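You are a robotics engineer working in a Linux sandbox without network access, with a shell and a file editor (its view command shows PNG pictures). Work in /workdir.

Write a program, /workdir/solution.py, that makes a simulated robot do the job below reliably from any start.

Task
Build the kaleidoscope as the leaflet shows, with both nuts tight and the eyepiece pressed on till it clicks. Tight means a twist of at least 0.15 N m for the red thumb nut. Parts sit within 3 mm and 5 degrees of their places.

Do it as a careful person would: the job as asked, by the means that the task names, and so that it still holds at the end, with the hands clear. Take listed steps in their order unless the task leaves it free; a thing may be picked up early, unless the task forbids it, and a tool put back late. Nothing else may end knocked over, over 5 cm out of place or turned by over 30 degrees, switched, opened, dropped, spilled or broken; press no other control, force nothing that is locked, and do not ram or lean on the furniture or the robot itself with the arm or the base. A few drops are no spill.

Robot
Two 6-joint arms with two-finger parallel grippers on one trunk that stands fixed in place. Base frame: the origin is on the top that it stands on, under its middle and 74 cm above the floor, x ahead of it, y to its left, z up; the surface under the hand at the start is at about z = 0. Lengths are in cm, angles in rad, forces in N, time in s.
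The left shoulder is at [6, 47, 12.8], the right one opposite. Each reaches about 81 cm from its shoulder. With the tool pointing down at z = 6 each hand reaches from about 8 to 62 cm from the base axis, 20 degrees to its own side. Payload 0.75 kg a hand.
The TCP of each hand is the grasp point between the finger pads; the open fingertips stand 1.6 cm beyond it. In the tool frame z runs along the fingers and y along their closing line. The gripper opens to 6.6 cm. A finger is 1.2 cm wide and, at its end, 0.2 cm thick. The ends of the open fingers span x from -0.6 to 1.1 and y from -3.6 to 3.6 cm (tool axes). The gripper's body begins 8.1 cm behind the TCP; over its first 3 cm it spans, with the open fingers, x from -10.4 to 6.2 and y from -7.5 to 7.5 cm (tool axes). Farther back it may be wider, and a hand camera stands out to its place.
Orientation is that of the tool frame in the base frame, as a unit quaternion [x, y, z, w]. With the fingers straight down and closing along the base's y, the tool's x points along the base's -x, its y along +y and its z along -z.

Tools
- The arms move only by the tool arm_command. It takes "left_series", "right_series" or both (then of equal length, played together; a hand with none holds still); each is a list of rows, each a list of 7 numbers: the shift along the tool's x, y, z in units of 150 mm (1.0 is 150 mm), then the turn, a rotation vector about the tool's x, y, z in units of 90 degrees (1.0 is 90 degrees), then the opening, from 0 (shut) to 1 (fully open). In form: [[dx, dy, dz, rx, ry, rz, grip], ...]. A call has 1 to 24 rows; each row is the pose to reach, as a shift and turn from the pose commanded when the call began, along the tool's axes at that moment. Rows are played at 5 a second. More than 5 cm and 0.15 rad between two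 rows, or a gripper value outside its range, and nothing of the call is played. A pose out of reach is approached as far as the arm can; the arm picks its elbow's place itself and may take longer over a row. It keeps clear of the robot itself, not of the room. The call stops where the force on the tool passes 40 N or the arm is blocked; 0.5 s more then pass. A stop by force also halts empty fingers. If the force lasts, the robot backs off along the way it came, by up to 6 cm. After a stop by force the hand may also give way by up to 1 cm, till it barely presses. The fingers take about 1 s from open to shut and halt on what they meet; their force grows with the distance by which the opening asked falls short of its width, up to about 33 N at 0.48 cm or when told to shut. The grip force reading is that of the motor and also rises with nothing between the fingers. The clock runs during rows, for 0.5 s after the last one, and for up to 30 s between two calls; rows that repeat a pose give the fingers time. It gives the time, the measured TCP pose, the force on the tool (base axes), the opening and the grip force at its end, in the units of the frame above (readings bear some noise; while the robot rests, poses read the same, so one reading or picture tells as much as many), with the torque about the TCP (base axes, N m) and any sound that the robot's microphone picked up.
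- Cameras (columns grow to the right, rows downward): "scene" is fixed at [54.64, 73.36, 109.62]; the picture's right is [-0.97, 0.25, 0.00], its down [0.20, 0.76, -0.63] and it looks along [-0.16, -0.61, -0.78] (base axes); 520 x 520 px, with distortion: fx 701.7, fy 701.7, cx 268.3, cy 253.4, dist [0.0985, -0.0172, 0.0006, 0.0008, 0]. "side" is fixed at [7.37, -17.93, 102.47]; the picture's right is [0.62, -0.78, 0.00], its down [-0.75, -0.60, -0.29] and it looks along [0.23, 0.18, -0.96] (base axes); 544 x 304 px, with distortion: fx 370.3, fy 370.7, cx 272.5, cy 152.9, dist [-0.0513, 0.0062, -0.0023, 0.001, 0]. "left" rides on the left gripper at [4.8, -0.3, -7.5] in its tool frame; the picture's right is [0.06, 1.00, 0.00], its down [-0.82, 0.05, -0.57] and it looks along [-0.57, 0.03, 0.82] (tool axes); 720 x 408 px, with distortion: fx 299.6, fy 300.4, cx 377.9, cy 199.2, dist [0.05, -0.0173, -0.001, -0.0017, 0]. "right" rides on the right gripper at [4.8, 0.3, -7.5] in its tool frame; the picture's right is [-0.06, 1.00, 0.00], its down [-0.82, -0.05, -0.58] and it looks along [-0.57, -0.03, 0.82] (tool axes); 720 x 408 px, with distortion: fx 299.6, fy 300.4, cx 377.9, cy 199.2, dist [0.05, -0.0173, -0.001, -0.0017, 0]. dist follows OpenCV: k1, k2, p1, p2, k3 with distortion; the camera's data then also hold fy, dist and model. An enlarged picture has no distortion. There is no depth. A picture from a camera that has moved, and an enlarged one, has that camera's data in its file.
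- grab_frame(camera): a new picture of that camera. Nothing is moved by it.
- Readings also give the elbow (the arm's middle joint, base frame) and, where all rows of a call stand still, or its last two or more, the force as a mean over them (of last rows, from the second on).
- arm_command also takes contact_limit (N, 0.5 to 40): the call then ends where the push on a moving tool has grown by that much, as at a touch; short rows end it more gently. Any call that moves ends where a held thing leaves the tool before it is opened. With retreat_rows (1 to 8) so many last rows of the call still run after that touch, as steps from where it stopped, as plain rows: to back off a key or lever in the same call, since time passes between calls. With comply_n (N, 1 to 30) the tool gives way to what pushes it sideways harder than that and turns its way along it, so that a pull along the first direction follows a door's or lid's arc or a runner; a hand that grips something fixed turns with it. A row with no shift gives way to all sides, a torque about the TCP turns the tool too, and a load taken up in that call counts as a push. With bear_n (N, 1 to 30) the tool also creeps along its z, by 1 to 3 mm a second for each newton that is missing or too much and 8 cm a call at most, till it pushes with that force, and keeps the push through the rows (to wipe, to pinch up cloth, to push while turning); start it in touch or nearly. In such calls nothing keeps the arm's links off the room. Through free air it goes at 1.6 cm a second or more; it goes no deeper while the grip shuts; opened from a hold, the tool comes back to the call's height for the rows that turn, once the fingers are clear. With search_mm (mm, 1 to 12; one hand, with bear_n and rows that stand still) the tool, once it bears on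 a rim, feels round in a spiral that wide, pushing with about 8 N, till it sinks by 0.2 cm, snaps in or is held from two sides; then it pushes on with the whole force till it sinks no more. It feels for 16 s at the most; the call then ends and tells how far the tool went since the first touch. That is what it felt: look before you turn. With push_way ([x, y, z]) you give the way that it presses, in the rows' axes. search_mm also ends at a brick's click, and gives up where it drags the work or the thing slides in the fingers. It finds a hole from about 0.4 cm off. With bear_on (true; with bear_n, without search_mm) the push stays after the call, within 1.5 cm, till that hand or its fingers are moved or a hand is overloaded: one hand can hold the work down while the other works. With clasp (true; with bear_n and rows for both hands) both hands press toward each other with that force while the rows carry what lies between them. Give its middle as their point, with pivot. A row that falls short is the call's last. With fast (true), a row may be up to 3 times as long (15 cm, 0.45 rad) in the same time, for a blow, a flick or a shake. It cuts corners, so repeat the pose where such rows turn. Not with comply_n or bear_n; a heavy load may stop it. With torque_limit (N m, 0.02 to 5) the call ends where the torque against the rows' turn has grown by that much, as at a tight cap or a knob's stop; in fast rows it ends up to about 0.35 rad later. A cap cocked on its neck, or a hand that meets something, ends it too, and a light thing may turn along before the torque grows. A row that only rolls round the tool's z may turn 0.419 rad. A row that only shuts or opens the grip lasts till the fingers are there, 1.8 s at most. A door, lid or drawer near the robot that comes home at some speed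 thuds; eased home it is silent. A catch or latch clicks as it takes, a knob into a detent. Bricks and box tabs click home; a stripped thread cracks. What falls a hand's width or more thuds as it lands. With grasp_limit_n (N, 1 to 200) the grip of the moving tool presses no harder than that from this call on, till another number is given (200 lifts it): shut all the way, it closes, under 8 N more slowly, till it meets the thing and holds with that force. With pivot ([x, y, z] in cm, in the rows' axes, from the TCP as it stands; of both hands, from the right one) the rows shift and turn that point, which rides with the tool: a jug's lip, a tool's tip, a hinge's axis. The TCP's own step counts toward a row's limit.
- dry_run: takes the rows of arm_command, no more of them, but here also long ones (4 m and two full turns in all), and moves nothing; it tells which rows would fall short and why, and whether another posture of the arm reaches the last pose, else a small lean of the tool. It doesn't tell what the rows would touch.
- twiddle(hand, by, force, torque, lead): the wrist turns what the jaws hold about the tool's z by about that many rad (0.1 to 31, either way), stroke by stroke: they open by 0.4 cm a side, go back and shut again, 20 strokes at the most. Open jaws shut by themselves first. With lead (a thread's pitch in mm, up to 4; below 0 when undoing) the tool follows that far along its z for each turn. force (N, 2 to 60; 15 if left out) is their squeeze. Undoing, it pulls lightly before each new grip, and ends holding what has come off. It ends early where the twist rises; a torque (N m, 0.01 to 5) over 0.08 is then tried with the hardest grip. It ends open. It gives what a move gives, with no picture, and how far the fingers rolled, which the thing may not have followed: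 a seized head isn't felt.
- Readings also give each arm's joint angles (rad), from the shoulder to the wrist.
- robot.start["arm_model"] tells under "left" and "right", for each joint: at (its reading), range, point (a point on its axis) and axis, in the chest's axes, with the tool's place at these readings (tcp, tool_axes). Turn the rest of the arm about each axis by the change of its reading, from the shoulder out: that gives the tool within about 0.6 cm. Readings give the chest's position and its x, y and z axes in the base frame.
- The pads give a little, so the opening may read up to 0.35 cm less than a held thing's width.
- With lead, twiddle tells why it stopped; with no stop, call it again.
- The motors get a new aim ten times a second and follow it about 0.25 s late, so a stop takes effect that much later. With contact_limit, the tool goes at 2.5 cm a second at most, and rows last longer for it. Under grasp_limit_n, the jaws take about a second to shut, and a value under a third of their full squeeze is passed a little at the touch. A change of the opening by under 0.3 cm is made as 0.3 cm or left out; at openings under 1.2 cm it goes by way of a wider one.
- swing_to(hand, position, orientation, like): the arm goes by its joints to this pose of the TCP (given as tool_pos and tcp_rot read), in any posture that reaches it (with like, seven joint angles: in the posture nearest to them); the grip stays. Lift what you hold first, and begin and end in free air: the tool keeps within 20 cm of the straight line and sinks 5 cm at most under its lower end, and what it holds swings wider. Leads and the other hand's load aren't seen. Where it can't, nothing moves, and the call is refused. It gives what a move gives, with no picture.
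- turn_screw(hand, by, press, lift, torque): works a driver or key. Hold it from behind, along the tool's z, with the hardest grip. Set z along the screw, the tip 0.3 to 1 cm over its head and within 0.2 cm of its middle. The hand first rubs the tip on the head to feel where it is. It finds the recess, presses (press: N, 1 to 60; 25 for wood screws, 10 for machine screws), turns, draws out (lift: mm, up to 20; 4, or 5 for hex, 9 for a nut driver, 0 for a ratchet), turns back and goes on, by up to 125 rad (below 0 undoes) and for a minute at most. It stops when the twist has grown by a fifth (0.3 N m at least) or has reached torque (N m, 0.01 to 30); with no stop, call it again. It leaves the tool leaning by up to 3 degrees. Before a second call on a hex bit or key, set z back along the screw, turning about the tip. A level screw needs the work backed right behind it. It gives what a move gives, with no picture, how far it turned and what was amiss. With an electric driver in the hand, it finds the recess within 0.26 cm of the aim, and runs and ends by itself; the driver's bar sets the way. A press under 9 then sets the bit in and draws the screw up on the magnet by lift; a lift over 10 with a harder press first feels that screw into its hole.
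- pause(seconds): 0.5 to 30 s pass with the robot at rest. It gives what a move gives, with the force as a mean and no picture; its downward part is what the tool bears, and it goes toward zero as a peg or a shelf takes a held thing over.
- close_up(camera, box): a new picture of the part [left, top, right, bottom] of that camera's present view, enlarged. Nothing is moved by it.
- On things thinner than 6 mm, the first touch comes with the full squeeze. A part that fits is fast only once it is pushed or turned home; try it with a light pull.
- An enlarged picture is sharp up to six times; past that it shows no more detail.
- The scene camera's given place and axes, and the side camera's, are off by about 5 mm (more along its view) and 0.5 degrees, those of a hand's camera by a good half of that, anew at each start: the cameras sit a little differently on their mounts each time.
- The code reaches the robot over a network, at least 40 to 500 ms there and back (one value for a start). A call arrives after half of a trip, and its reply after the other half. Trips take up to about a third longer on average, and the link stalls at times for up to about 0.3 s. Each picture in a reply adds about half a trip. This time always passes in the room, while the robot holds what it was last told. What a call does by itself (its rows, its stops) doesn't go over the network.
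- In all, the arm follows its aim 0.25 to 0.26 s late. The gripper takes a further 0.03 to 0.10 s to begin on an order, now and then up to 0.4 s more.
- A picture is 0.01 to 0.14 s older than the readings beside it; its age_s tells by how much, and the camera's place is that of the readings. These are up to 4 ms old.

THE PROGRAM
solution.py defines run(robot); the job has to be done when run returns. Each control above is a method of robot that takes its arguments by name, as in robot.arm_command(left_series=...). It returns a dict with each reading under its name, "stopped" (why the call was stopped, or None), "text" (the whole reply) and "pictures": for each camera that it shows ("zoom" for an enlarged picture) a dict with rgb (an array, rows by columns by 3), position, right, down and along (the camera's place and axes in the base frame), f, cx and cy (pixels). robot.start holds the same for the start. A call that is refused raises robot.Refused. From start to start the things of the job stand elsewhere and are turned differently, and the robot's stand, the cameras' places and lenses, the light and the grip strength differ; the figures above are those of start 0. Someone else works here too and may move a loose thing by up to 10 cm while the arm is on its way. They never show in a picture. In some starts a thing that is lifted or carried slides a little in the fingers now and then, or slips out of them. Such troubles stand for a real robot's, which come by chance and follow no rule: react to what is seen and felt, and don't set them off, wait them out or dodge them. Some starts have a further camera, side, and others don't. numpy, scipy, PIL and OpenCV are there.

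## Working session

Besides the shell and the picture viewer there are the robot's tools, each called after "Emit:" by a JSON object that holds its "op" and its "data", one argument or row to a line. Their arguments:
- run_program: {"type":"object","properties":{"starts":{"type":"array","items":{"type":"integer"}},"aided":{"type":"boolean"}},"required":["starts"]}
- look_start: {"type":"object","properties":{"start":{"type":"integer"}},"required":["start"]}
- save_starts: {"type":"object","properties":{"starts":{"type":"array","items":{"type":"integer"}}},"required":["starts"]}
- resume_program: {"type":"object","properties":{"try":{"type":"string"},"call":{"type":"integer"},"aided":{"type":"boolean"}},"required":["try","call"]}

Start 0 reads:
t: 0.0
left_tool_pos: [33.06, 12.24, 23.26]
left_tcp_rot: [0.003, 1.0, 0.006, -0.004]
left_contact_force: [0.6, 0.7, -0.4]
left_ft_torque: [0.05, 0.01, 0.0]
left_finger_gap: 6.6
left_gripper_force: 0.1
left_joint angles: [0.909, 0.302, 0.0, 1.152, 0.0, 1.703, 0.904]
left_elbow: [15.0, 35.49, 39.71]
right_tool_pos: [31.71, -15.53, 23.31]
right_tcp_rot: [-0.002, 1.0, -0.006, -0.004]
right_contact_force: [0.2, 1.3, -0.5]
right_ft_torque: [0.0, 0.0, 0.04]
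right_finger_gap: 6.6
right_gripper_force: 0.1
right_joint angles: [0.887, 0.171, 0.0, 1.333, 0.0, 1.649, 0.881]
right_elbow: [13.0, -38.51, 41.31]
chest position: [0.01, 0.01, 12.8]
chest axes: [[1.0, 0.0, 0.0], [0.0, 1.0, 0.0], [0.0, 0.0, 1.0]]
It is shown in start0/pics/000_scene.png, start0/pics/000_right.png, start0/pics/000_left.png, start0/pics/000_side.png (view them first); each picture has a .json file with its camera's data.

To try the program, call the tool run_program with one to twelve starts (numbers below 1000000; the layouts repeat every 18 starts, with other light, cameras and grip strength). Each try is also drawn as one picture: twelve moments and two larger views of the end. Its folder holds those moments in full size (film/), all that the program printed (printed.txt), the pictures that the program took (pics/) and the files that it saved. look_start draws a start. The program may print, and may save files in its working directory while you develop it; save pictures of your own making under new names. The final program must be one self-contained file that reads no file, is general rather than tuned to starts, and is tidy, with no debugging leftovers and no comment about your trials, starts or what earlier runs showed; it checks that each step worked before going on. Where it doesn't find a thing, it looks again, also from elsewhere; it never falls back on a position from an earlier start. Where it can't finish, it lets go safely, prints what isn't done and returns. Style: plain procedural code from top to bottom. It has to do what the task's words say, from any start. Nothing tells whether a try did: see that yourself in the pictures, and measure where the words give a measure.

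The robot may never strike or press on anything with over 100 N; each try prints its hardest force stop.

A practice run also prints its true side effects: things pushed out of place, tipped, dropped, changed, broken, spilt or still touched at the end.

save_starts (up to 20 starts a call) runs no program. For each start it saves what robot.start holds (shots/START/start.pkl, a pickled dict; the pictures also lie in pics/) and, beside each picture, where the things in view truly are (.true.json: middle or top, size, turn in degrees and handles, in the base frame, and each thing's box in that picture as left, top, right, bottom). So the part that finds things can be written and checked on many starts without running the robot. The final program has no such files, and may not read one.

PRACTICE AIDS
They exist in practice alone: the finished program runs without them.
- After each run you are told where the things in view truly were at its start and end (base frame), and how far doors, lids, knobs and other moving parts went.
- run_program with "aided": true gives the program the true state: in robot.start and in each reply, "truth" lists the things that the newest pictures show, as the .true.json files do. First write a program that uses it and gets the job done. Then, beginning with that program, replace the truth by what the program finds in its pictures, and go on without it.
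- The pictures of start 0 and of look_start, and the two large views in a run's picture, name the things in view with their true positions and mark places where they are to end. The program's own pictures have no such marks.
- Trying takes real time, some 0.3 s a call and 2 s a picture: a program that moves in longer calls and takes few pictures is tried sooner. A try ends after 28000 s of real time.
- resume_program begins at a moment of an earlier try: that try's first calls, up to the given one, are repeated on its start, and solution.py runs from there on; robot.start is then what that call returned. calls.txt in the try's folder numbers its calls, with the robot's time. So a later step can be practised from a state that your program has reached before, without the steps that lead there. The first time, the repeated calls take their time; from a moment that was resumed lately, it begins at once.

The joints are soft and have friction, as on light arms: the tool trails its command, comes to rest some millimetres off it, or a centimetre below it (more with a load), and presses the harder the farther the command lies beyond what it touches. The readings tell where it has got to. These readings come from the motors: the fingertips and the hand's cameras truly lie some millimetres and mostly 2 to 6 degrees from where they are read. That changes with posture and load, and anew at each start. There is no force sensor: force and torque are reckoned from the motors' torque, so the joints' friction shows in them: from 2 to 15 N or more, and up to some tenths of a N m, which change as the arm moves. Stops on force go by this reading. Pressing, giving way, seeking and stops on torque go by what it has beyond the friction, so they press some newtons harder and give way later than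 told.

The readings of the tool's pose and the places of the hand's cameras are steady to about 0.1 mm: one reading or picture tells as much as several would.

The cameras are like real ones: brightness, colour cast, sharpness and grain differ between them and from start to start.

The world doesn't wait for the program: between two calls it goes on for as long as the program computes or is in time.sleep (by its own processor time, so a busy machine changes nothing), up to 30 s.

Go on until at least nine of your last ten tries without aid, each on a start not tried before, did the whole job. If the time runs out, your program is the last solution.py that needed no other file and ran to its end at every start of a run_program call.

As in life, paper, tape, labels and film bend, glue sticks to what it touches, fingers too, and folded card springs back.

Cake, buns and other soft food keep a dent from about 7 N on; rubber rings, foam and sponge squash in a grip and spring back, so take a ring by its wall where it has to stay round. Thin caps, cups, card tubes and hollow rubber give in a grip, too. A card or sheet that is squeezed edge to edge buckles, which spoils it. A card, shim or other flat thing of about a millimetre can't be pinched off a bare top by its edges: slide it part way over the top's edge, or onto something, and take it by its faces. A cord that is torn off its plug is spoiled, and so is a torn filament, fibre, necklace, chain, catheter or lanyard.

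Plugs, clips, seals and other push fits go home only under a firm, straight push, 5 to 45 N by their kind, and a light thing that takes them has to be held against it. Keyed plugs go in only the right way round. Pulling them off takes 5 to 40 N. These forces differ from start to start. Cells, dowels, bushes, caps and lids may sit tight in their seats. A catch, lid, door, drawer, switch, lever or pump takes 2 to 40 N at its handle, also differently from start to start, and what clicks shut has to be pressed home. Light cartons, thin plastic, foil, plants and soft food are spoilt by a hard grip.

```bash
cd /workdir; ls -laR . | head -50; for f in start0/pics/*.json; do echo $f; cat $f; echo; done; nproc; free -g; python3 -c "import cv2, scipy, numpy, PIL; print(cv2.__version__, scipy.__version__, numpy.__version__, PIL.__version__)"; python3 --version
```

```text
.:
total 16
drwxr-xr-x  4 agent agent 4096 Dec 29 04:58 .
drwxr-xr-x 22 root  root  4096 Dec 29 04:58 ..
drwxr-xr-x  2 agent agent 4096 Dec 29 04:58 pics
drwxr-xr-x  3 agent agent 4096 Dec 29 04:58 start0

./pics:
total 8
drwxr-xr-x 2 agent agent 4096 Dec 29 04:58 .
drwxr-xr-x 4 agent agent 4096 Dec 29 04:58 ..

./start0:
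total 12
drwxr-xr-x 3 agent agent 4096 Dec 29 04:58 .
drwxr-xr-x 4 agent agent 4096 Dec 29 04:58 ..
drwxr-xr-x 2 agent agent 4096 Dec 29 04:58 pics

./start0/pics:
total 1480
drwxr-xr-x 2 agent agent   4096 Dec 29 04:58 .
drwxr-xr-x 3 agent agent   4096 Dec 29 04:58 ..
-rw-r--r-- 1 agent agent    270 Jan  1  1970 000_left.json
-rw-r--r-- 1 agent agent 361579 Jan  1  1970 000_left.png
-rw-r--r-- 1 agent agent    272 Jan  1  1970 000_right.json
-rw-r--r-- 1 agent agent 374411 Jan  1  1970 000_right.png
-rw-r--r-- 1 agent agent    272 Jan  1  1970 000_scene.json
-rw-r--r-- 1 agent agent 457035 Jan  1  1970 000_scene.png
-rw-r--r-- 1 agent agent    274 Jan  1  1970 000_side.json
-rw-r--r-- 1 agent agent 290044 Jan  1  1970 000_side.png
start0/pics/000_left.json
{"position": [28.42, 11.87, 30.89], "right": [-0.0541, 0.9984, 0.0116], "down": [0.8219, 0.038, 0.5683], "along": [0.567, 0.0402, -0.8227], "f": 299.6, "cx": 377.9, "cy": 199.2, "fy": 300.4, "dist": [0.05, -0.0173, -0.001, -0.0017, 0], "model": "radial", "age_s": 0.022}
start0/pics/000_right.json
{"position": [27.0, -15.22, 30.88], "right": [0.0564, 0.9984, -0.0126], "down": [0.8212, -0.0392, 0.5694], "along": [0.5679, -0.0425, -0.822], "f": 299.6, "cx": 377.9, "cy": 199.2, "fy": 300.4, "dist": [0.05, -0.0173, -0.001, -0.0017, 0], "model": "radial", "age_s": 0.02}
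start0/pics/000_scene.json
{"position": [54.64, 73.36, 109.62], "right": [-0.9682, 0.25, 0.0], "down": [0.1951, 0.7557, -0.6252], "along": [-0.1563, -0.6054, -0.7804], "f": 701.7, "cx": 268.3, "cy": 253.4, "fy": 701.7, "dist": [0.0985, -0.0172, 0.0006, 0.0008, 0], "model": "radial", "age_s": 0.024}
start0/pics/000_side.json
{"position": [7.37, -17.93, 102.47], "right": [0.6229, -0.7823, 0.0], "down": [-0.7488, -0.5963, -0.2894], "along": [0.2264, 0.1803, -0.9572], "f": 370.3, "cx": 272.5, "cy": 152.9, "fy": 370.7, "dist": [-0.0513, 0.0062, -0.0023, 0.001, 0], "model": "radial", "age_s": 0.037}
2
               total        used        free      shared  buff/cache   available
Mem:               3           0           3           0           0           3
Swap:              0           0           0
4.12.0 1.16.1 2.3.5 12.3.0
Python 3.13.15
```

View /workdir/start0/pics/000_scene.png

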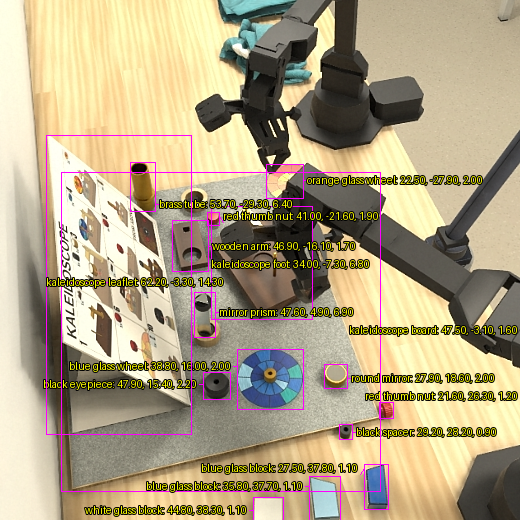

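View /workdir/start0/pics/000_right.png

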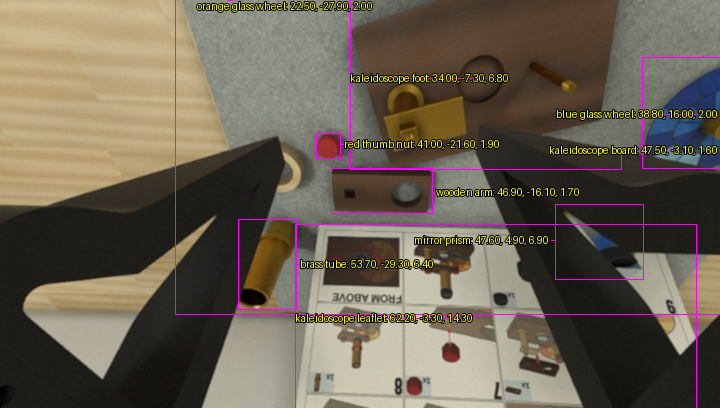

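View /workdir/start0/pics/000_left.png

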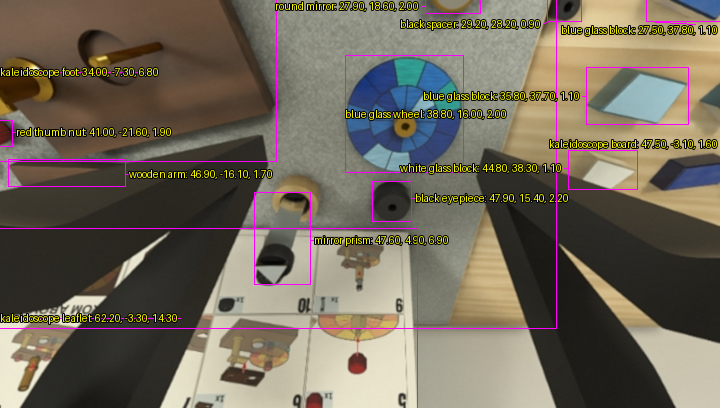

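View /workdir/start0/pics/000_side.png

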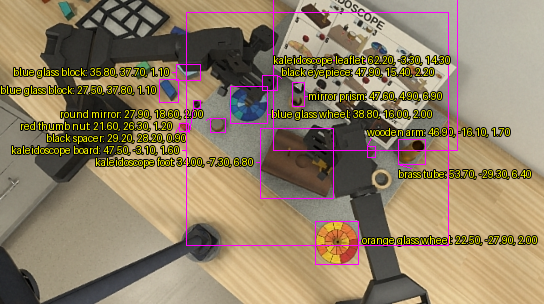

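Emit:
{"op": "save_starts", "data": {
  "starts": [0,1,2,3,4,5,6,7,8,9,10,11,12,13,14,15,16,17]
}}

```text
shots/0: start.pkl, pics/000_scene.true.json, pics/000_right.true.json, pics/000_left.true.json, pics/000_side.true.json
shots/1: start.pkl, pics/000_scene.true.json, pics/000_right.true.json, pics/000_left.true.json, pics/000_side.true.json
shots/2: start.pkl, pics/000_scene.true.json, pics/000_right.true.json, pics/000_left.true.json, pics/000_side.true.json
shots/3: start.pkl, pics/000_scene.true.json, pics/000_right.true.json, pics/000_left.true.json, pics/000_side.true.json
shots/4: start.pkl, pics/000_scene.true.json, pics/000_right.true.json, pics/000_left.true.json, pics/000_side.true.json
shots/5: start.pkl, pics/000_scene.true.json, pics/000_right.true.json, pics/000_left.true.json, pics/000_side.true.json
shots/6: start.pkl, pics/000_scene.true.json, pics/000_right.true.json, pics/000_left.true.json, pics/000_side.true.json
shots/7: start.pkl, pics/000_scene.true.json, pics/000_right.true.json, pics/000_left.true.json, pics/000_side.true.json
shots/8: start.pkl, pics/000_scene.true.json, pics/000_right.true.json, pics/000_left.true.json, pics/000_side.true.json
shots/9: start.pkl, pics/000_scene.true.json, pics/000_right.true.json, pics/000_left.true.json, pics/000_side.true.json
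shots/10: start.pkl, pics/000_scene.true.json, pics/000_right.true.json, pics/000_left.true.json, pics/000_side.true.json
shots/11: start.pkl, pics/000_scene.true.json, pics/000_right.true.json, pics/000_left.true.json, pics/000_side.true.json
shots/12: start.pkl, pics/000_scene.true.json, pics/000_right.true.json, pics/000_left.true.json, pics/000_side.true.json
shots/13: start.pkl, pics/000_scene.true.json, pics/000_right.true.json, pics/000_left.true.json, pics/000_side.true.json
shots/14: start.pkl, pics/000_scene.true.json, pics/000_right.true.json, pics/000_left.true.json, pics/000_side.true.json
shots/15: start.pkl, pics/000_scene.true.json, pics/000_right.true.json, pics/000_left.true.json, pics/000_side.true.json
shots/16: start.pkl, pics/000_scene.true.json, pics/000_right.true.json, pics/000_left.true.json, pics/000_side.true.json
shots/17: start.pkl, pics/000_scene.true.json, pics/000_right.true.json, pics/000_left.true.json, pics/000_side.true.json
```

```bash
cd /workdir; ls -R shots/0; cat shots/0/pics/000_scene.true.json; echo; cat shots/0/pics/000_right.true.json; echo; python3 -c "
import pickle
d=pickle.load(open('shots/0/start.pkl','rb'))
for k,v in d.items():
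    if k=='pictures':
        for c,p in v.items(): print(c,{a:(b.shape if hasattr(b,'shape') else b) for a,b in p.items()})
    else: print(k,v)
"
```

```text
shots/0:
pics
start.pkl

shots/0/pics:
000_left.json
000_left.png
000_left.true.json
000_right.json
000_right.png
000_right.true.json
000_scene.json
000_scene.png
000_scene.true.json
000_side.json
000_side.png
000_side.true.json
{"time_s": 0.0, "things": [{"name": "kaleidoscope foot", "centre": [34.0, -7.3, 6.8], "size": [19.6, 13.0, 11.5], "yaw": -75.0, "tilt": 0, "foot_top_z": [1.0, 12.5], "box": [211, 206, 312, 319]}, {"name": "round mirror", "centre": [27.9, 18.6, 2.0], "size": [3.8, 3.8, 1.9], "yaw": 133.0, "tilt": 0, "foot_top_z": [1.0, 2.9], "box": [324, 364, 347, 388]}, {"name": "black spacer", "centre": [29.2, 28.2, 0.9], "size": [1.8, 1.8, 1.8], "yaw": -79.0, "tilt": 0, "foot_top_z": [0.0, 1.8], "box": [339, 424, 352, 439]}, {"name": "blue glass wheel", "centre": [38.8, 16.0, 2.0], "size": [11.4, 11.4, 2.0], "yaw": -91.0, "tilt": 0, "foot_top_z": [1.0, 3.0], "box": [237, 349, 303, 409]}, {"name": "orange glass wheel", "centre": [22.5, -27.9, 2.0], "size": [11.4, 11.4, 2.0], "yaw": -57.0, "tilt": 0, "foot_top_z": [1.0, 3.0], "box": [266, 164, 303, 198]}, {"name": "wooden arm", "centre": [46.9, -16.1, 1.7], "size": [11.2, 5.2, 1.4], "yaw": -91.0, "tilt": 0, "foot_top_z": [1.0, 2.4], "box": [172, 220, 208, 271]}, {"name": "brass tube", "centre": [53.7, -29.3, 6.4], "size": [4.4, 4.4, 10.8], "yaw": -91.0, "tilt": 0, "foot_top_z": [1.0, 11.8], "box": [130, 162, 155, 211]}, {"name": "mirror prism", "centre": [47.6, 4.9, 6.9], "size": [2.9, 2.9, 11.8], "yaw": -91.0, "tilt": 0, "foot_top_z": [1.0, 12.8], "box": [194, 292, 215, 337]}, {"name": "red thumb nut", "centre": [21.6, 26.3, 1.2], "size": [2.4, 2.4, 1.8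], "yaw": 90.0, "tilt": 90, "foot_top_z": [-0.5, 2.9], "box": [379, 402, 393, 418]}, {"name": "red thumb nut", "centre": [41.0, -21.6, 1.9], "size": [2.4, 2.4, 1.8], "yaw": -37.0, "tilt": 0, "foot_top_z": [1.0, 2.8], "box": [207, 212, 219, 225]}, {"name": "black eyepiece", "centre": [47.9, 15.4, 2.2], "size": [4.3, 4.3, 2.3], "yaw": 178.0, "tilt": 0, "foot_top_z": [1.0, 3.3], "box": [203, 372, 230, 399]}, {"name": "kaleidoscope board", "centre": [47.5, -3.1, 1.6], "size": [60.0, 50.0, 3.2], "yaw": -91.0, "tilt": 0, "foot_top_z": [0.0, 3.2], "box": [61, 172, 380, 491]}, {"name": "blue glass block", "centre": [35.8, 37.7, 1.1], "size": [6.4, 3.9, 2.2], "yaw": -100.0, "tilt": 0, "foot_top_z": [0.0, 2.2], "box": [309, 476, 340, 523]}, {"name": "blue glass block", "centre": [27.5, 37.8, 1.1], "size": [6.2, 2.9, 2.2], "yaw": 75.0, "tilt": 0, "foot_top_z": [0.0, 2.2], "box": [364, 464, 388, 509]}, {"name": "kaleidoscope leaflet", "centre": [62.2, -3.3, 14.3], "size": [42.0, 19.3, 26.5], "yaw": -91.0, "tilt": 0, "foot_top_z": [1.0, 27.5], "box": [46, 135, 191, 434]}, {"name": "white glass block", "centre": [44.8, 38.3, 1.1], "size": [5.2, 4.5, 2.2], "yaw": -105.0, "tilt": 0, "foot_top_z": [0.0, 2.2], "box": [253, 497, 283, 523]}]}
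{"time_s": 0.0, "things": [{"name": "kaleidoscope foot", "centre": [34.0, -7.3, 6.8], "size": [19.6, 13.0, 11.5], "yaw": -75.0, "tilt": 0, "foot_top_z": [1.0, 12.5], "box": [350, -17, 621, 169]}, {"name": "round mirror", "centre": [27.9, 18.6, 2.0], "size": [3.8, 3.8, 1.9], "yaw": 133.0, "tilt": 0, "foot_top_z": [1.0, 2.9]}, {"name": "black spacer", "centre": [29.2, 28.2, 0.9], "size": [1.8, 1.8, 1.8], "yaw": -79.0, "tilt": 0, "foot_top_z": [0.0, 1.8]}, {"name": "blue glass wheel", "centre": [38.8, 16.0, 2.0], "size": [11.4, 11.4, 2.0], "yaw": -91.0, "tilt": 0, "foot_top_z": [1.0, 3.0], "box": [642, 57, 753, 168]}, {"name": "orange glass wheel", "centre": [22.5, -27.9, 2.0], "size": [11.4, 11.4, 2.0], "yaw": -57.0, "tilt": 0, "foot_top_z": [1.0, 3.0], "box": [197, -17, 268, -4]}, {"name": "wooden arm", "centre": [46.9, -16.1, 1.7], "size": [11.2, 5.2, 1.4], "yaw": -91.0, "tilt": 0, "foot_top_z": [1.0, 2.4], "box": [331, 168, 432, 213]}, {"name": "brass tube", "centre": [53.7, -29.3, 6.4], "size": [4.4, 4.4, 10.8], "yaw": -91.0, "tilt": 0, "foot_top_z": [1.0, 11.8], "box": [238, 219, 296, 309]}, {"name": "mirror prism", "centre": [47.6, 4.9, 6.9], "size": [2.9, 2.9, 11.8], "yaw": -91.0, "tilt": 0, "foot_top_z": [1.0, 12.8], "box": [555, 204, 643, 279]}, {"name": "red thumb nut", "centre": [21.6, 26.3, 1.2], "size": [2.4, 2.4, 1.8], "yaw": 90.0, "tilt": 90, "foot_top_z": [-0.5, 2.9]}, {"name": "red thumb nut", "centre": [41.0, -21.6, 1.9], "size": [2.4, 2.4, 1.8], "yaw": -37.0, "tilt": 0, "foot_top_z": [1.0, 2.8], "box": [316, 133, 340, 159]}, {"name": "black eyepiece", "centre": [47.9, 15.4, 2.2], "size": [4.3, 4.3, 2.3], "yaw": 178.0, "tilt": 0, "foot_top_z": [1.0, 3.3]}, {"name": "kaleidoscope board", "centre": [47.5, -3.1, 1.6], "size": [60.0, 50.0, 3.2], "yaw": -91.0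, "tilt": 0, "foot_top_z": [0.0, 3.2], "box": [175, -17, 752, 314]}, {"name": "blue glass block", "centre": [35.8, 37.7, 1.1], "size": [6.4, 3.9, 2.2], "yaw": -100.0, "tilt": 0, "foot_top_z": [0.0, 2.2]}, {"name": "blue glass block", "centre": [27.5, 37.8, 1.1], "size": [6.2, 2.9, 2.2], "yaw": 75.0, "tilt": 0, "foot_top_z": [0.0, 2.2]}, {"name": "kaleidoscope leaflet", "centre": [62.2, -3.3, 14.3], "size": [42.0, 19.3, 26.5], "yaw": -91.0, "tilt": 0, "foot_top_z": [1.0, 27.5], "box": [295, 224, 696, 414]}, {"name": "white glass block", "centre": [44.8, 38.3, 1.1], "size": [5.2, 4.5, 2.2], "yaw": -105.0, "tilt": 0, "foot_top_z": [0.0, 2.2]}]}
stopped None
text t: 0.0
left_tool_pos: [33.06, 12.24, 23.26]
left_tcp_rot: [0.003, 1.0, 0.006, -0.004]
left_contact_force: [0.6, 0.7, -0.4]
left_ft_torque: [0.05, 0.01, 0.0]
left_finger_gap: 6.6
left_gripper_force: 0.1
left_joint angles: [0.909, 0.302, 0.0, 1.152, 0.0, 1.703, 0.904]
left_elbow: [15.0, 35.49, 39.71]
right_tool_pos: [31.71, -15.53, 23.31]
right_tcp_rot: [-0.002, 1.0, -0.006, -0.004]
right_contact_force: [0.2, 1.3, -0.5]
right_ft_torque: [0.0, 0.0, 0.04]
right_finger_gap: 6.6
right_gripper_force: 0.1
right_joint angles: [0.887, 0.171, 0.0, 1.333, 0.0, 1.649, 0.881]
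right_elbow: [13.0, -38.51, 41.31]
chest position: [0.01, 0.01, 12.8]
chest axes: [[1.0, 0.0, 0.0], [0.0, 1.0, 0.0], [0.0, 0.0, 1.0]]
t 0.0
left_tool_pos [33.06, 12.24, 23.26]
left_tcp_rot [0.003, 1.0, 0.006, -0.004]
left_contact_force [0.6, 0.7, -0.4]
left_ft_torque [0.05, 0.01, 0.0]
left_finger_gap 6.6
left_gripper_force 0.1
left_joint angles [0.909, 0.302, 0.0, 1.152, 0.0, 1.703, 0.904]
left_elbow [15.0, 35.49, 39.71]
right_tool_pos [31.71, -15.53, 23.31]
right_tcp_rot [-0.002, 1.0, -0.006, -0.004]
right_contact_force [0.2, 1.3, -0.5]
right_ft_torque [0.0, 0.0, 0.04]
right_finger_gap 6.6
right_gripper_force 0.1
right_joint angles [0.887, 0.171, 0.0, 1.333, 0.0, 1.649, 0.881]
right_elbow [13.0, -38.51, 41.31]
chest position [0.01, 0.01, 12.8]
chest axes [[1.0, 0.0, 0.0], [0.0, 1.0, 0.0], [0.0, 0.0, 1.0]]
scene {'position': (3,), 'right': (3,), 'down': (3,), 'along': (3,), 'f': 701.7, 'cx': 268.3, 'cy': 253.4, 'fy': 701.7, 'dist': (5,), 'model': 'radial', 'age_s': 0.024, 'rgb': (520, 520, 3)}
right {'position': (3,), 'right': (3,), 'down': (3,), 'along': (3,), 'f': 299.6, 'cx': 377.9, 'cy': 199.2, 'fy': 300.4, 'dist': (5,), 'model': 'radial', 'age_s': 0.02, 'rgb': (408, 720, 3)}
left {'position': (3,), 'right': (3,), 'down': (3,), 'along': (3,), 'f': 299.6, 'cx': 377.9, 'cy': 199.2, 'fy': 300.4, 'dist': (5,), 'model': 'radial', 'age_s': 0.022, 'rgb': (408, 720, 3)}
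side {'position': (3,), 'right': (3,), 'down': (3,), 'along': (3,), 'f': 370.3, 'cx': 272.5, 'cy': 152.9, 'fy': 370.7, 'dist': (5,), 'model': 'radial', 'age_s': 0.037, 'rgb': (304, 544, 3)}
arm_model {'left': {'at': [0.90949, 0.30124, 0.0, 1.15157, 0.0007, 1.70396, 0.90356], 'range': [[-3.05433, 3.05433], [-1.81514, 1.22173], [0.0, 0.0], [0.03491, 3.10669], [-3.05433, 3.05433], [-1.8326, 2.19911], [-3.05433, 3.05433]], 'point': [[6.0, 47.0, -4.8], [6.0, 47.0, 0.0], [6.0, 47.0, 0.0], [14.96, 35.49, 26.88], [27.16, 19.81, 29.24], [33.26, 11.98, 30.41], [33.15, 12.1, 19.94]], 'axis': [[0.0, 0.0, -1.0], [0.7892, 0.6142, 0.0], [0.0, 0.0, 0.0], [0.7892, 0.6142, 0.0], [-0.6099, 0.7837, -0.1176], [0.7892, 0.6141, -0.0007], [0.01, -0.0117, 0.9999]], 'slides': [False, False, False, False, False, False, False], 'tcp': [33.07, 12.21, 10.44], 'tool_axes': [[-0.9999, 0.0051, 0.0093], [0.0052, 0.9999, 0.0116], [-0.0092, 0.0117, -0.9999]]}, 'right': {'at': [0.88628, 0.17191, 0.0, 1.3343, -0.00035, 1.65003, 0.88157], 'range': [[-3.05433, 3.05433], [-1.81514, 1.22173], [0.0, 0.0], [0.03491, 3.10669], [-3.05433, 3.05433], [-1.8326, 2.19911], [-3.05433, 3.05433]], 'point': [[6.0, -47.0, -4.8], [6.0, -47.0, 0.0], [6.0, -47.0, 0.0], [12.95, -38.48, 28.54], [25.57, -23.02, 29.84], [31.88, -15.28, 30.48], [31.79, -15.41, 20.01]], 'axis': [[0.0, 0.0, 1.0], [-0.7748, 0.6322, 0.0], [0.0, 0.0, 0.0], [-0.7748, 0.6322, 0.0], [0.6309, 0.7732, 0.0646], [-0.7748, 0.6323, -0.0004], [-0.0089, -0.0115, -0.9999]], 'slides': [False, False, False, False, False, False, False], 'tcp': [31.71, -15.51, 10.51], 'tool_axes': [[-1.0, -0.004, 0.0081], [-0.0041, 0.9999, -0.0115], [-0.0081, -0.0115, -0.9999]]}}
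```

```bash
cd /workdir; mkdir -p tools view; cat > tools/mont.py <<'E'
import sys, numpy as np
from PIL import Image, ImageDraw
def mont(files, out, cols, scale=1.0, labels=None):
    ims=[Image.open(f).convert('RGB') if isinstance(f,str) else Image.fromarray(f) for f in files]
    ims=[i.resize((int(i.width*scale),int(i.height*scale)),Image.LANCZOS) for i in ims]
    w=max(i.width for i in ims); h=max(i.height for i in ims)
    rows=(len(ims)+cols-1)//cols
    M=Image.new('RGB',(w*cols,h*rows))
    d=ImageDraw.Draw(M)
    for k,i in enumerate(ims):
        M.paste(i,((k%cols)*w,(k//cols)*h))
        t=labels[k] if labels else (files[k][-28:] if isinstance(files[k],str) else str(k))
        d.text(((k%cols)*w+3,(k//cols)*h+3),t,fill=(255,0,255))
    M.save(out)
if __name__=='__main__':
    mont(sys.argv[4:],sys.argv[1],int(sys.argv[2]),float(sys.argv[3]))
E
python3 tools/mont.py view/m1.png 3 1 shots/{0,1,2,3,4,5,6,7,8}/pics/000_scene.png
python3 tools/mont.py view/m2.png 3 1 shots/{9,10,11,12,13,14,15,16,17}/pics/000_scene.png
python3 - <<'E'
import json,glob
for s in range(18):
    T={}
    for f in glob.glob(f'shots/{s}/pics/*.true.json'):
        for t in json.load(open(f))['things']:
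            T[(t['name'],tuple(t['centre']))]=t
    print('---',s)
    for k in sorted(T):
        t=T[k]; print('   ',t['name'],t['centre'],t['size'],t['yaw'],t['tilt'],t['foot_top_z'])
    if s>3: break
E
```

```text
--- 0
    black eyepiece [47.9, 15.4, 2.2] [4.3, 4.3, 2.3] 178.0 0 [1.0, 3.3]
    black spacer [29.2, 28.2, 0.9] [1.8, 1.8, 1.8] -79.0 0 [0.0, 1.8]
    blue glass block [27.5, 37.8, 1.1] [6.2, 2.9, 2.2] 75.0 0 [0.0, 2.2]
    blue glass block [35.8, 37.7, 1.1] [6.4, 3.9, 2.2] -100.0 0 [0.0, 2.2]
    blue glass wheel [38.8, 16.0, 2.0] [11.4, 11.4, 2.0] -91.0 0 [1.0, 3.0]
    brass tube [53.7, -29.3, 6.4] [4.4, 4.4, 10.8] -91.0 0 [1.0, 11.8]
    kaleidoscope board [47.5, -3.1, 1.6] [60.0, 50.0, 3.2] -91.0 0 [0.0, 3.2]
    kaleidoscope foot [34.0, -7.3, 6.8] [19.6, 13.0, 11.5] -75.0 0 [1.0, 12.5]
    kaleidoscope leaflet [62.2, -3.3, 14.3] [42.0, 19.3, 26.5] -91.0 0 [1.0, 27.5]
    mirror prism [47.6, 4.9, 6.9] [2.9, 2.9, 11.8] -91.0 0 [1.0, 12.8]
    orange glass wheel [22.5, -27.9, 2.0] [11.4, 11.4, 2.0] -57.0 0 [1.0, 3.0]
    red thumb nut [21.6, 26.3, 1.2] [2.4, 2.4, 1.8] 90.0 90 [-0.5, 2.9]
    red thumb nut [41.0, -21.6, 1.9] [2.4, 2.4, 1.8] -37.0 0 [1.0, 2.8]
    round mirror [27.9, 18.6, 2.0] [3.8, 3.8, 1.9] 133.0 0 [1.0, 2.9]
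    white glass block [44.8, 38.3, 1.1] [5.2, 4.5, 2.2] -105.0 0 [0.0, 2.2]
    wooden arm [46.9, -16.1, 1.7] [11.2, 5.2, 1.4] -91.0 0 [1.0, 2.4]
--- 1
    black eyepiece [48.2, 15.7, 2.2] [4.3, 4.3, 2.3] 165.0 0 [1.0, 3.3]
    black spacer [29.2, 23.1, 1.9] [1.8, 1.8, 1.8] -153.0 0 [1.0, 2.8]
    blue glass block [27.5, 32.8, 1.1] [6.2, 2.9, 2.2] 75.0 0 [0.0, 2.2]
    blue glass block [35.8, 32.7, 1.1] [6.4, 3.9, 2.2] -100.0 0 [0.0, 2.2]
    blue glass wheel [38.5, 15.0, 2.0] [11.4, 11.4, 2.0] -90.0 0 [1.0, 3.0]
    brass tube [47.2, -24.0, 6.4] [4.4, 4.4, 10.8] 94.0 0 [1.0, 11.8]
    kaleidoscope board [47.5, -4.0, 1.6] [60.0, 50.0, 3.2] -90.0 0 [0.0, 3.2]
    kaleidoscope foot [36.0, -4.0, 6.8] [19.6, 13.0, 11.5] -90.0 0 [1.0, 12.5]
    kaleidoscope leaflet [62.2, -4.0, 14.3] [42.0, 19.3, 26.5] -90.0 0 [1.0, 27.5]
    mirror prism [47.5, 4.0, 6.9] [2.9, 2.9, 11.8] -90.0 0 [1.0, 12.8]
    orange glass wheel [30.0, -23.0, 2.0] [11.4, 11.4, 2.0] -90.0 0 [1.0, 3.0]
    red thumb nut [20.3, -12.9, 1.2] [2.4, 2.4, 1.8] -88.0 90 [-0.5, 2.9]
    red thumb nut [21.3, 16.7, 1.2] [2.4, 2.4, 1.8] 104.0 90 [-0.4, 2.9]
    round mirror [21.7, -5.4, 1.7] [3.8, 3.8, 1.9] -34.0 28 [-0.4, 3.7]
    white glass block [44.8, 33.3, 1.1] [5.2, 4.5, 2.2] -105.0 0 [0.0, 2.2]
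    wooden arm [34.5, -32.9, 1.7] [11.2, 5.2, 1.4] 4.0 0 [1.0, 2.4]
--- 2
    black eyepiece [23.0, 22.8, 2.2] [4.3, 4.3, 2.3] 98.0 0 [1.0, 3.3]
    black spacer [29.7, 16.2, 1.9] [1.8, 1.8, 1.8] 111.0 0 [1.0, 2.8]
    blue glass block [27.5, 32.8, 1.1] [6.2, 2.9, 2.2] 75.0 0 [0.0, 2.2]
    blue glass block [35.8, 32.7, 1.1] [6.4, 3.9, 2.2] -100.0 0 [0.0, 2.2]
    blue glass wheel [42.2, 14.6, 2.0] [11.4, 11.4, 2.0] -164.0 0 [1.0, 3.0]
    brass tube [37.7, -24.7, 6.4] [4.4, 4.4, 10.8] 108.0 0 [1.0, 11.8]
    kaleidoscope board [47.3, -3.9, 1.6] [60.0, 50.0, 3.2] -91.0 0 [0.0, 3.2]
    kaleidoscope foot [35.8, -3.7, 6.8] [19.6, 13.0, 11.5] -91.0 0 [1.0, 12.5]
    kaleidoscope leaflet [62.0, -4.1, 14.3] [42.0, 19.3, 26.5] -91.0 0 [1.0, 27.5]
    mirror prism [47.4, 4.1, 6.9] [2.9, 2.9, 11.8] -91.0 0 [1.0, 12.8]
    orange glass wheel [26.2, -30.3, 2.0] [11.4, 11.4, 2.0] -104.0 0 [1.0, 3.0]
    red thumb nut [19.8, 9.0, 1.2] [2.4, 2.4, 1.8] 88.0 90 [-0.3, 2.6]
    red thumb nut [29.1, 10.2, 1.9] [2.4, 2.4, 1.8] -127.0 0 [1.0, 2.8]
    round mirror [21.3, 14.3, 1.5] [3.8, 3.8, 1.9] -12.0 22 [-0.2, 3.2]
    white glass block [44.8, 33.3, 1.1] [5.2, 4.5, 2.2] -105.0 0 [0.0, 2.2]
    wooden arm [46.6, -16.9, 1.7] [11.2, 5.2, 1.4] -91.0 0 [1.0, 2.4]
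--- 3
    black eyepiece [31.6, 19.1, 2.2] [4.3, 4.3, 2.3] 170.0 0 [1.0, 3.3]
    black spacer [25.2, 13.8, 1.9] [1.8, 1.8, 1.8] -113.0 0 [1.0, 2.8]
    blue glass block [27.5, 27.8, 1.1] [6.2, 2.9, 2.2] 75.0 0 [0.0, 2.2]
    blue glass block [35.8, 27.7, 1.1] [6.4, 3.9, 2.2] -100.0 0 [0.0, 2.2]
    blue glass wheel [38.6, 9.4, 2.0] [11.4, 11.4, 2.0] -90.0 0 [1.0, 3.0]
    brass tube [36.2, -39.4, 6.4] [4.4, 4.4, 10.8] 27.0 0 [1.0, 11.8]
    kaleidoscope board [47.5, -9.7, 1.6] [60.0, 50.0, 3.2] -90.0 0 [0.0, 3.2]
    kaleidoscope foot [36.0, -9.6, 6.8] [19.6, 13.0, 11.5] -90.0 0 [1.0, 12.5]
    kaleidoscope leaflet [62.2, -9.8, 14.3] [42.0, 19.3, 26.5] -90.0 0 [1.0, 27.5]
    mirror prism [47.5, -1.7, 6.9] [2.9, 2.9, 11.8] -90.0 0 [1.0, 12.8]
    orange glass wheel [29.9, -28.6, 2.0] [11.4, 11.4, 2.0] -90.0 0 [1.0, 3.0]
    red thumb nut [27.1, 8.0, 1.9] [2.4, 2.4, 1.8] -136.0 0 [1.0, 2.8]
    red thumb nut [44.5, -34.2, 1.9] [2.4, 2.4, 1.8] -148.0 0 [1.0, 2.8]
    round mirror [23.6, 19.4, 2.0] [3.8, 3.8, 1.9] -46.0 0 [1.0, 2.9]
    white glass block [44.8, 28.3, 1.1] [5.2, 4.5, 2.2] -105.0 0 [0.0, 2.2]
    wooden arm [47.1, -18.3, 1.7] [11.2, 5.2, 1.4] 92.0 0 [1.0, 2.4]
--- 4
    black eyepiece [56.4, 29.8, 2.2] [4.3, 4.3, 2.3] 81.0 0 [1.0, 3.3]
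    black spacer [24.8, 28.7, 1.9] [1.8, 1.8, 1.8] 86.0 0 [1.0, 2.8]
    blue glass block [27.5, 37.8, 1.1] [6.2, 2.9, 2.2] 75.0 0 [0.0, 2.2]
    blue glass block [35.8, 37.7, 1.1] [6.4, 3.9, 2.2] -100.0 0 [0.0, 2.2]
    blue glass wheel [38.5, 20.0, 2.0] [11.4, 11.4, 2.0] -90.0 0 [1.0, 3.0]
    brass tube [46.9, -2.4, 6.4] [4.4, 4.4, 10.8] 84.0 0 [1.0, 11.8]
    kaleidoscope board [47.5, 1.0, 1.6] [60.0, 50.0, 3.2] -90.0 0 [0.0, 3.2]
    kaleidoscope foot [36.0, 1.0, 6.8] [19.6, 13.0, 11.5] -90.0 0 [1.0, 12.5]
    kaleidoscope leaflet [62.2, 1.0, 14.3] [42.0, 19.3, 26.5] -90.0 0 [1.0, 27.5]
    mirror prism [47.5, 9.0, 6.9] [2.9, 2.9, 11.8] -90.0 0 [1.0, 12.8]
    orange glass wheel [29.8, -25.7, 2.0] [11.4, 11.4, 2.0] 147.0 0 [1.0, 3.0]
    red thumb nut [20.4, -0.8, 1.2] [2.4, 2.4, 1.8] -67.0 90 [-0.3, 2.6]
    red thumb nut [21.0, 16.0, 1.2] [2.4, 2.4, 1.8] 76.0 90 [-0.4, 2.8]
    round mirror [27.5, 16.0, 2.0] [3.8, 3.8, 1.9] -90.0 0 [1.0, 2.9]
    white glass block [44.8, 38.3, 1.1] [5.2, 4.5, 2.2] -105.0 0 [0.0, 2.2]
    wooden arm [47.0, -12.0, 1.7] [11.2, 5.2, 1.4] -90.0 0 [1.0, 2.4]
```

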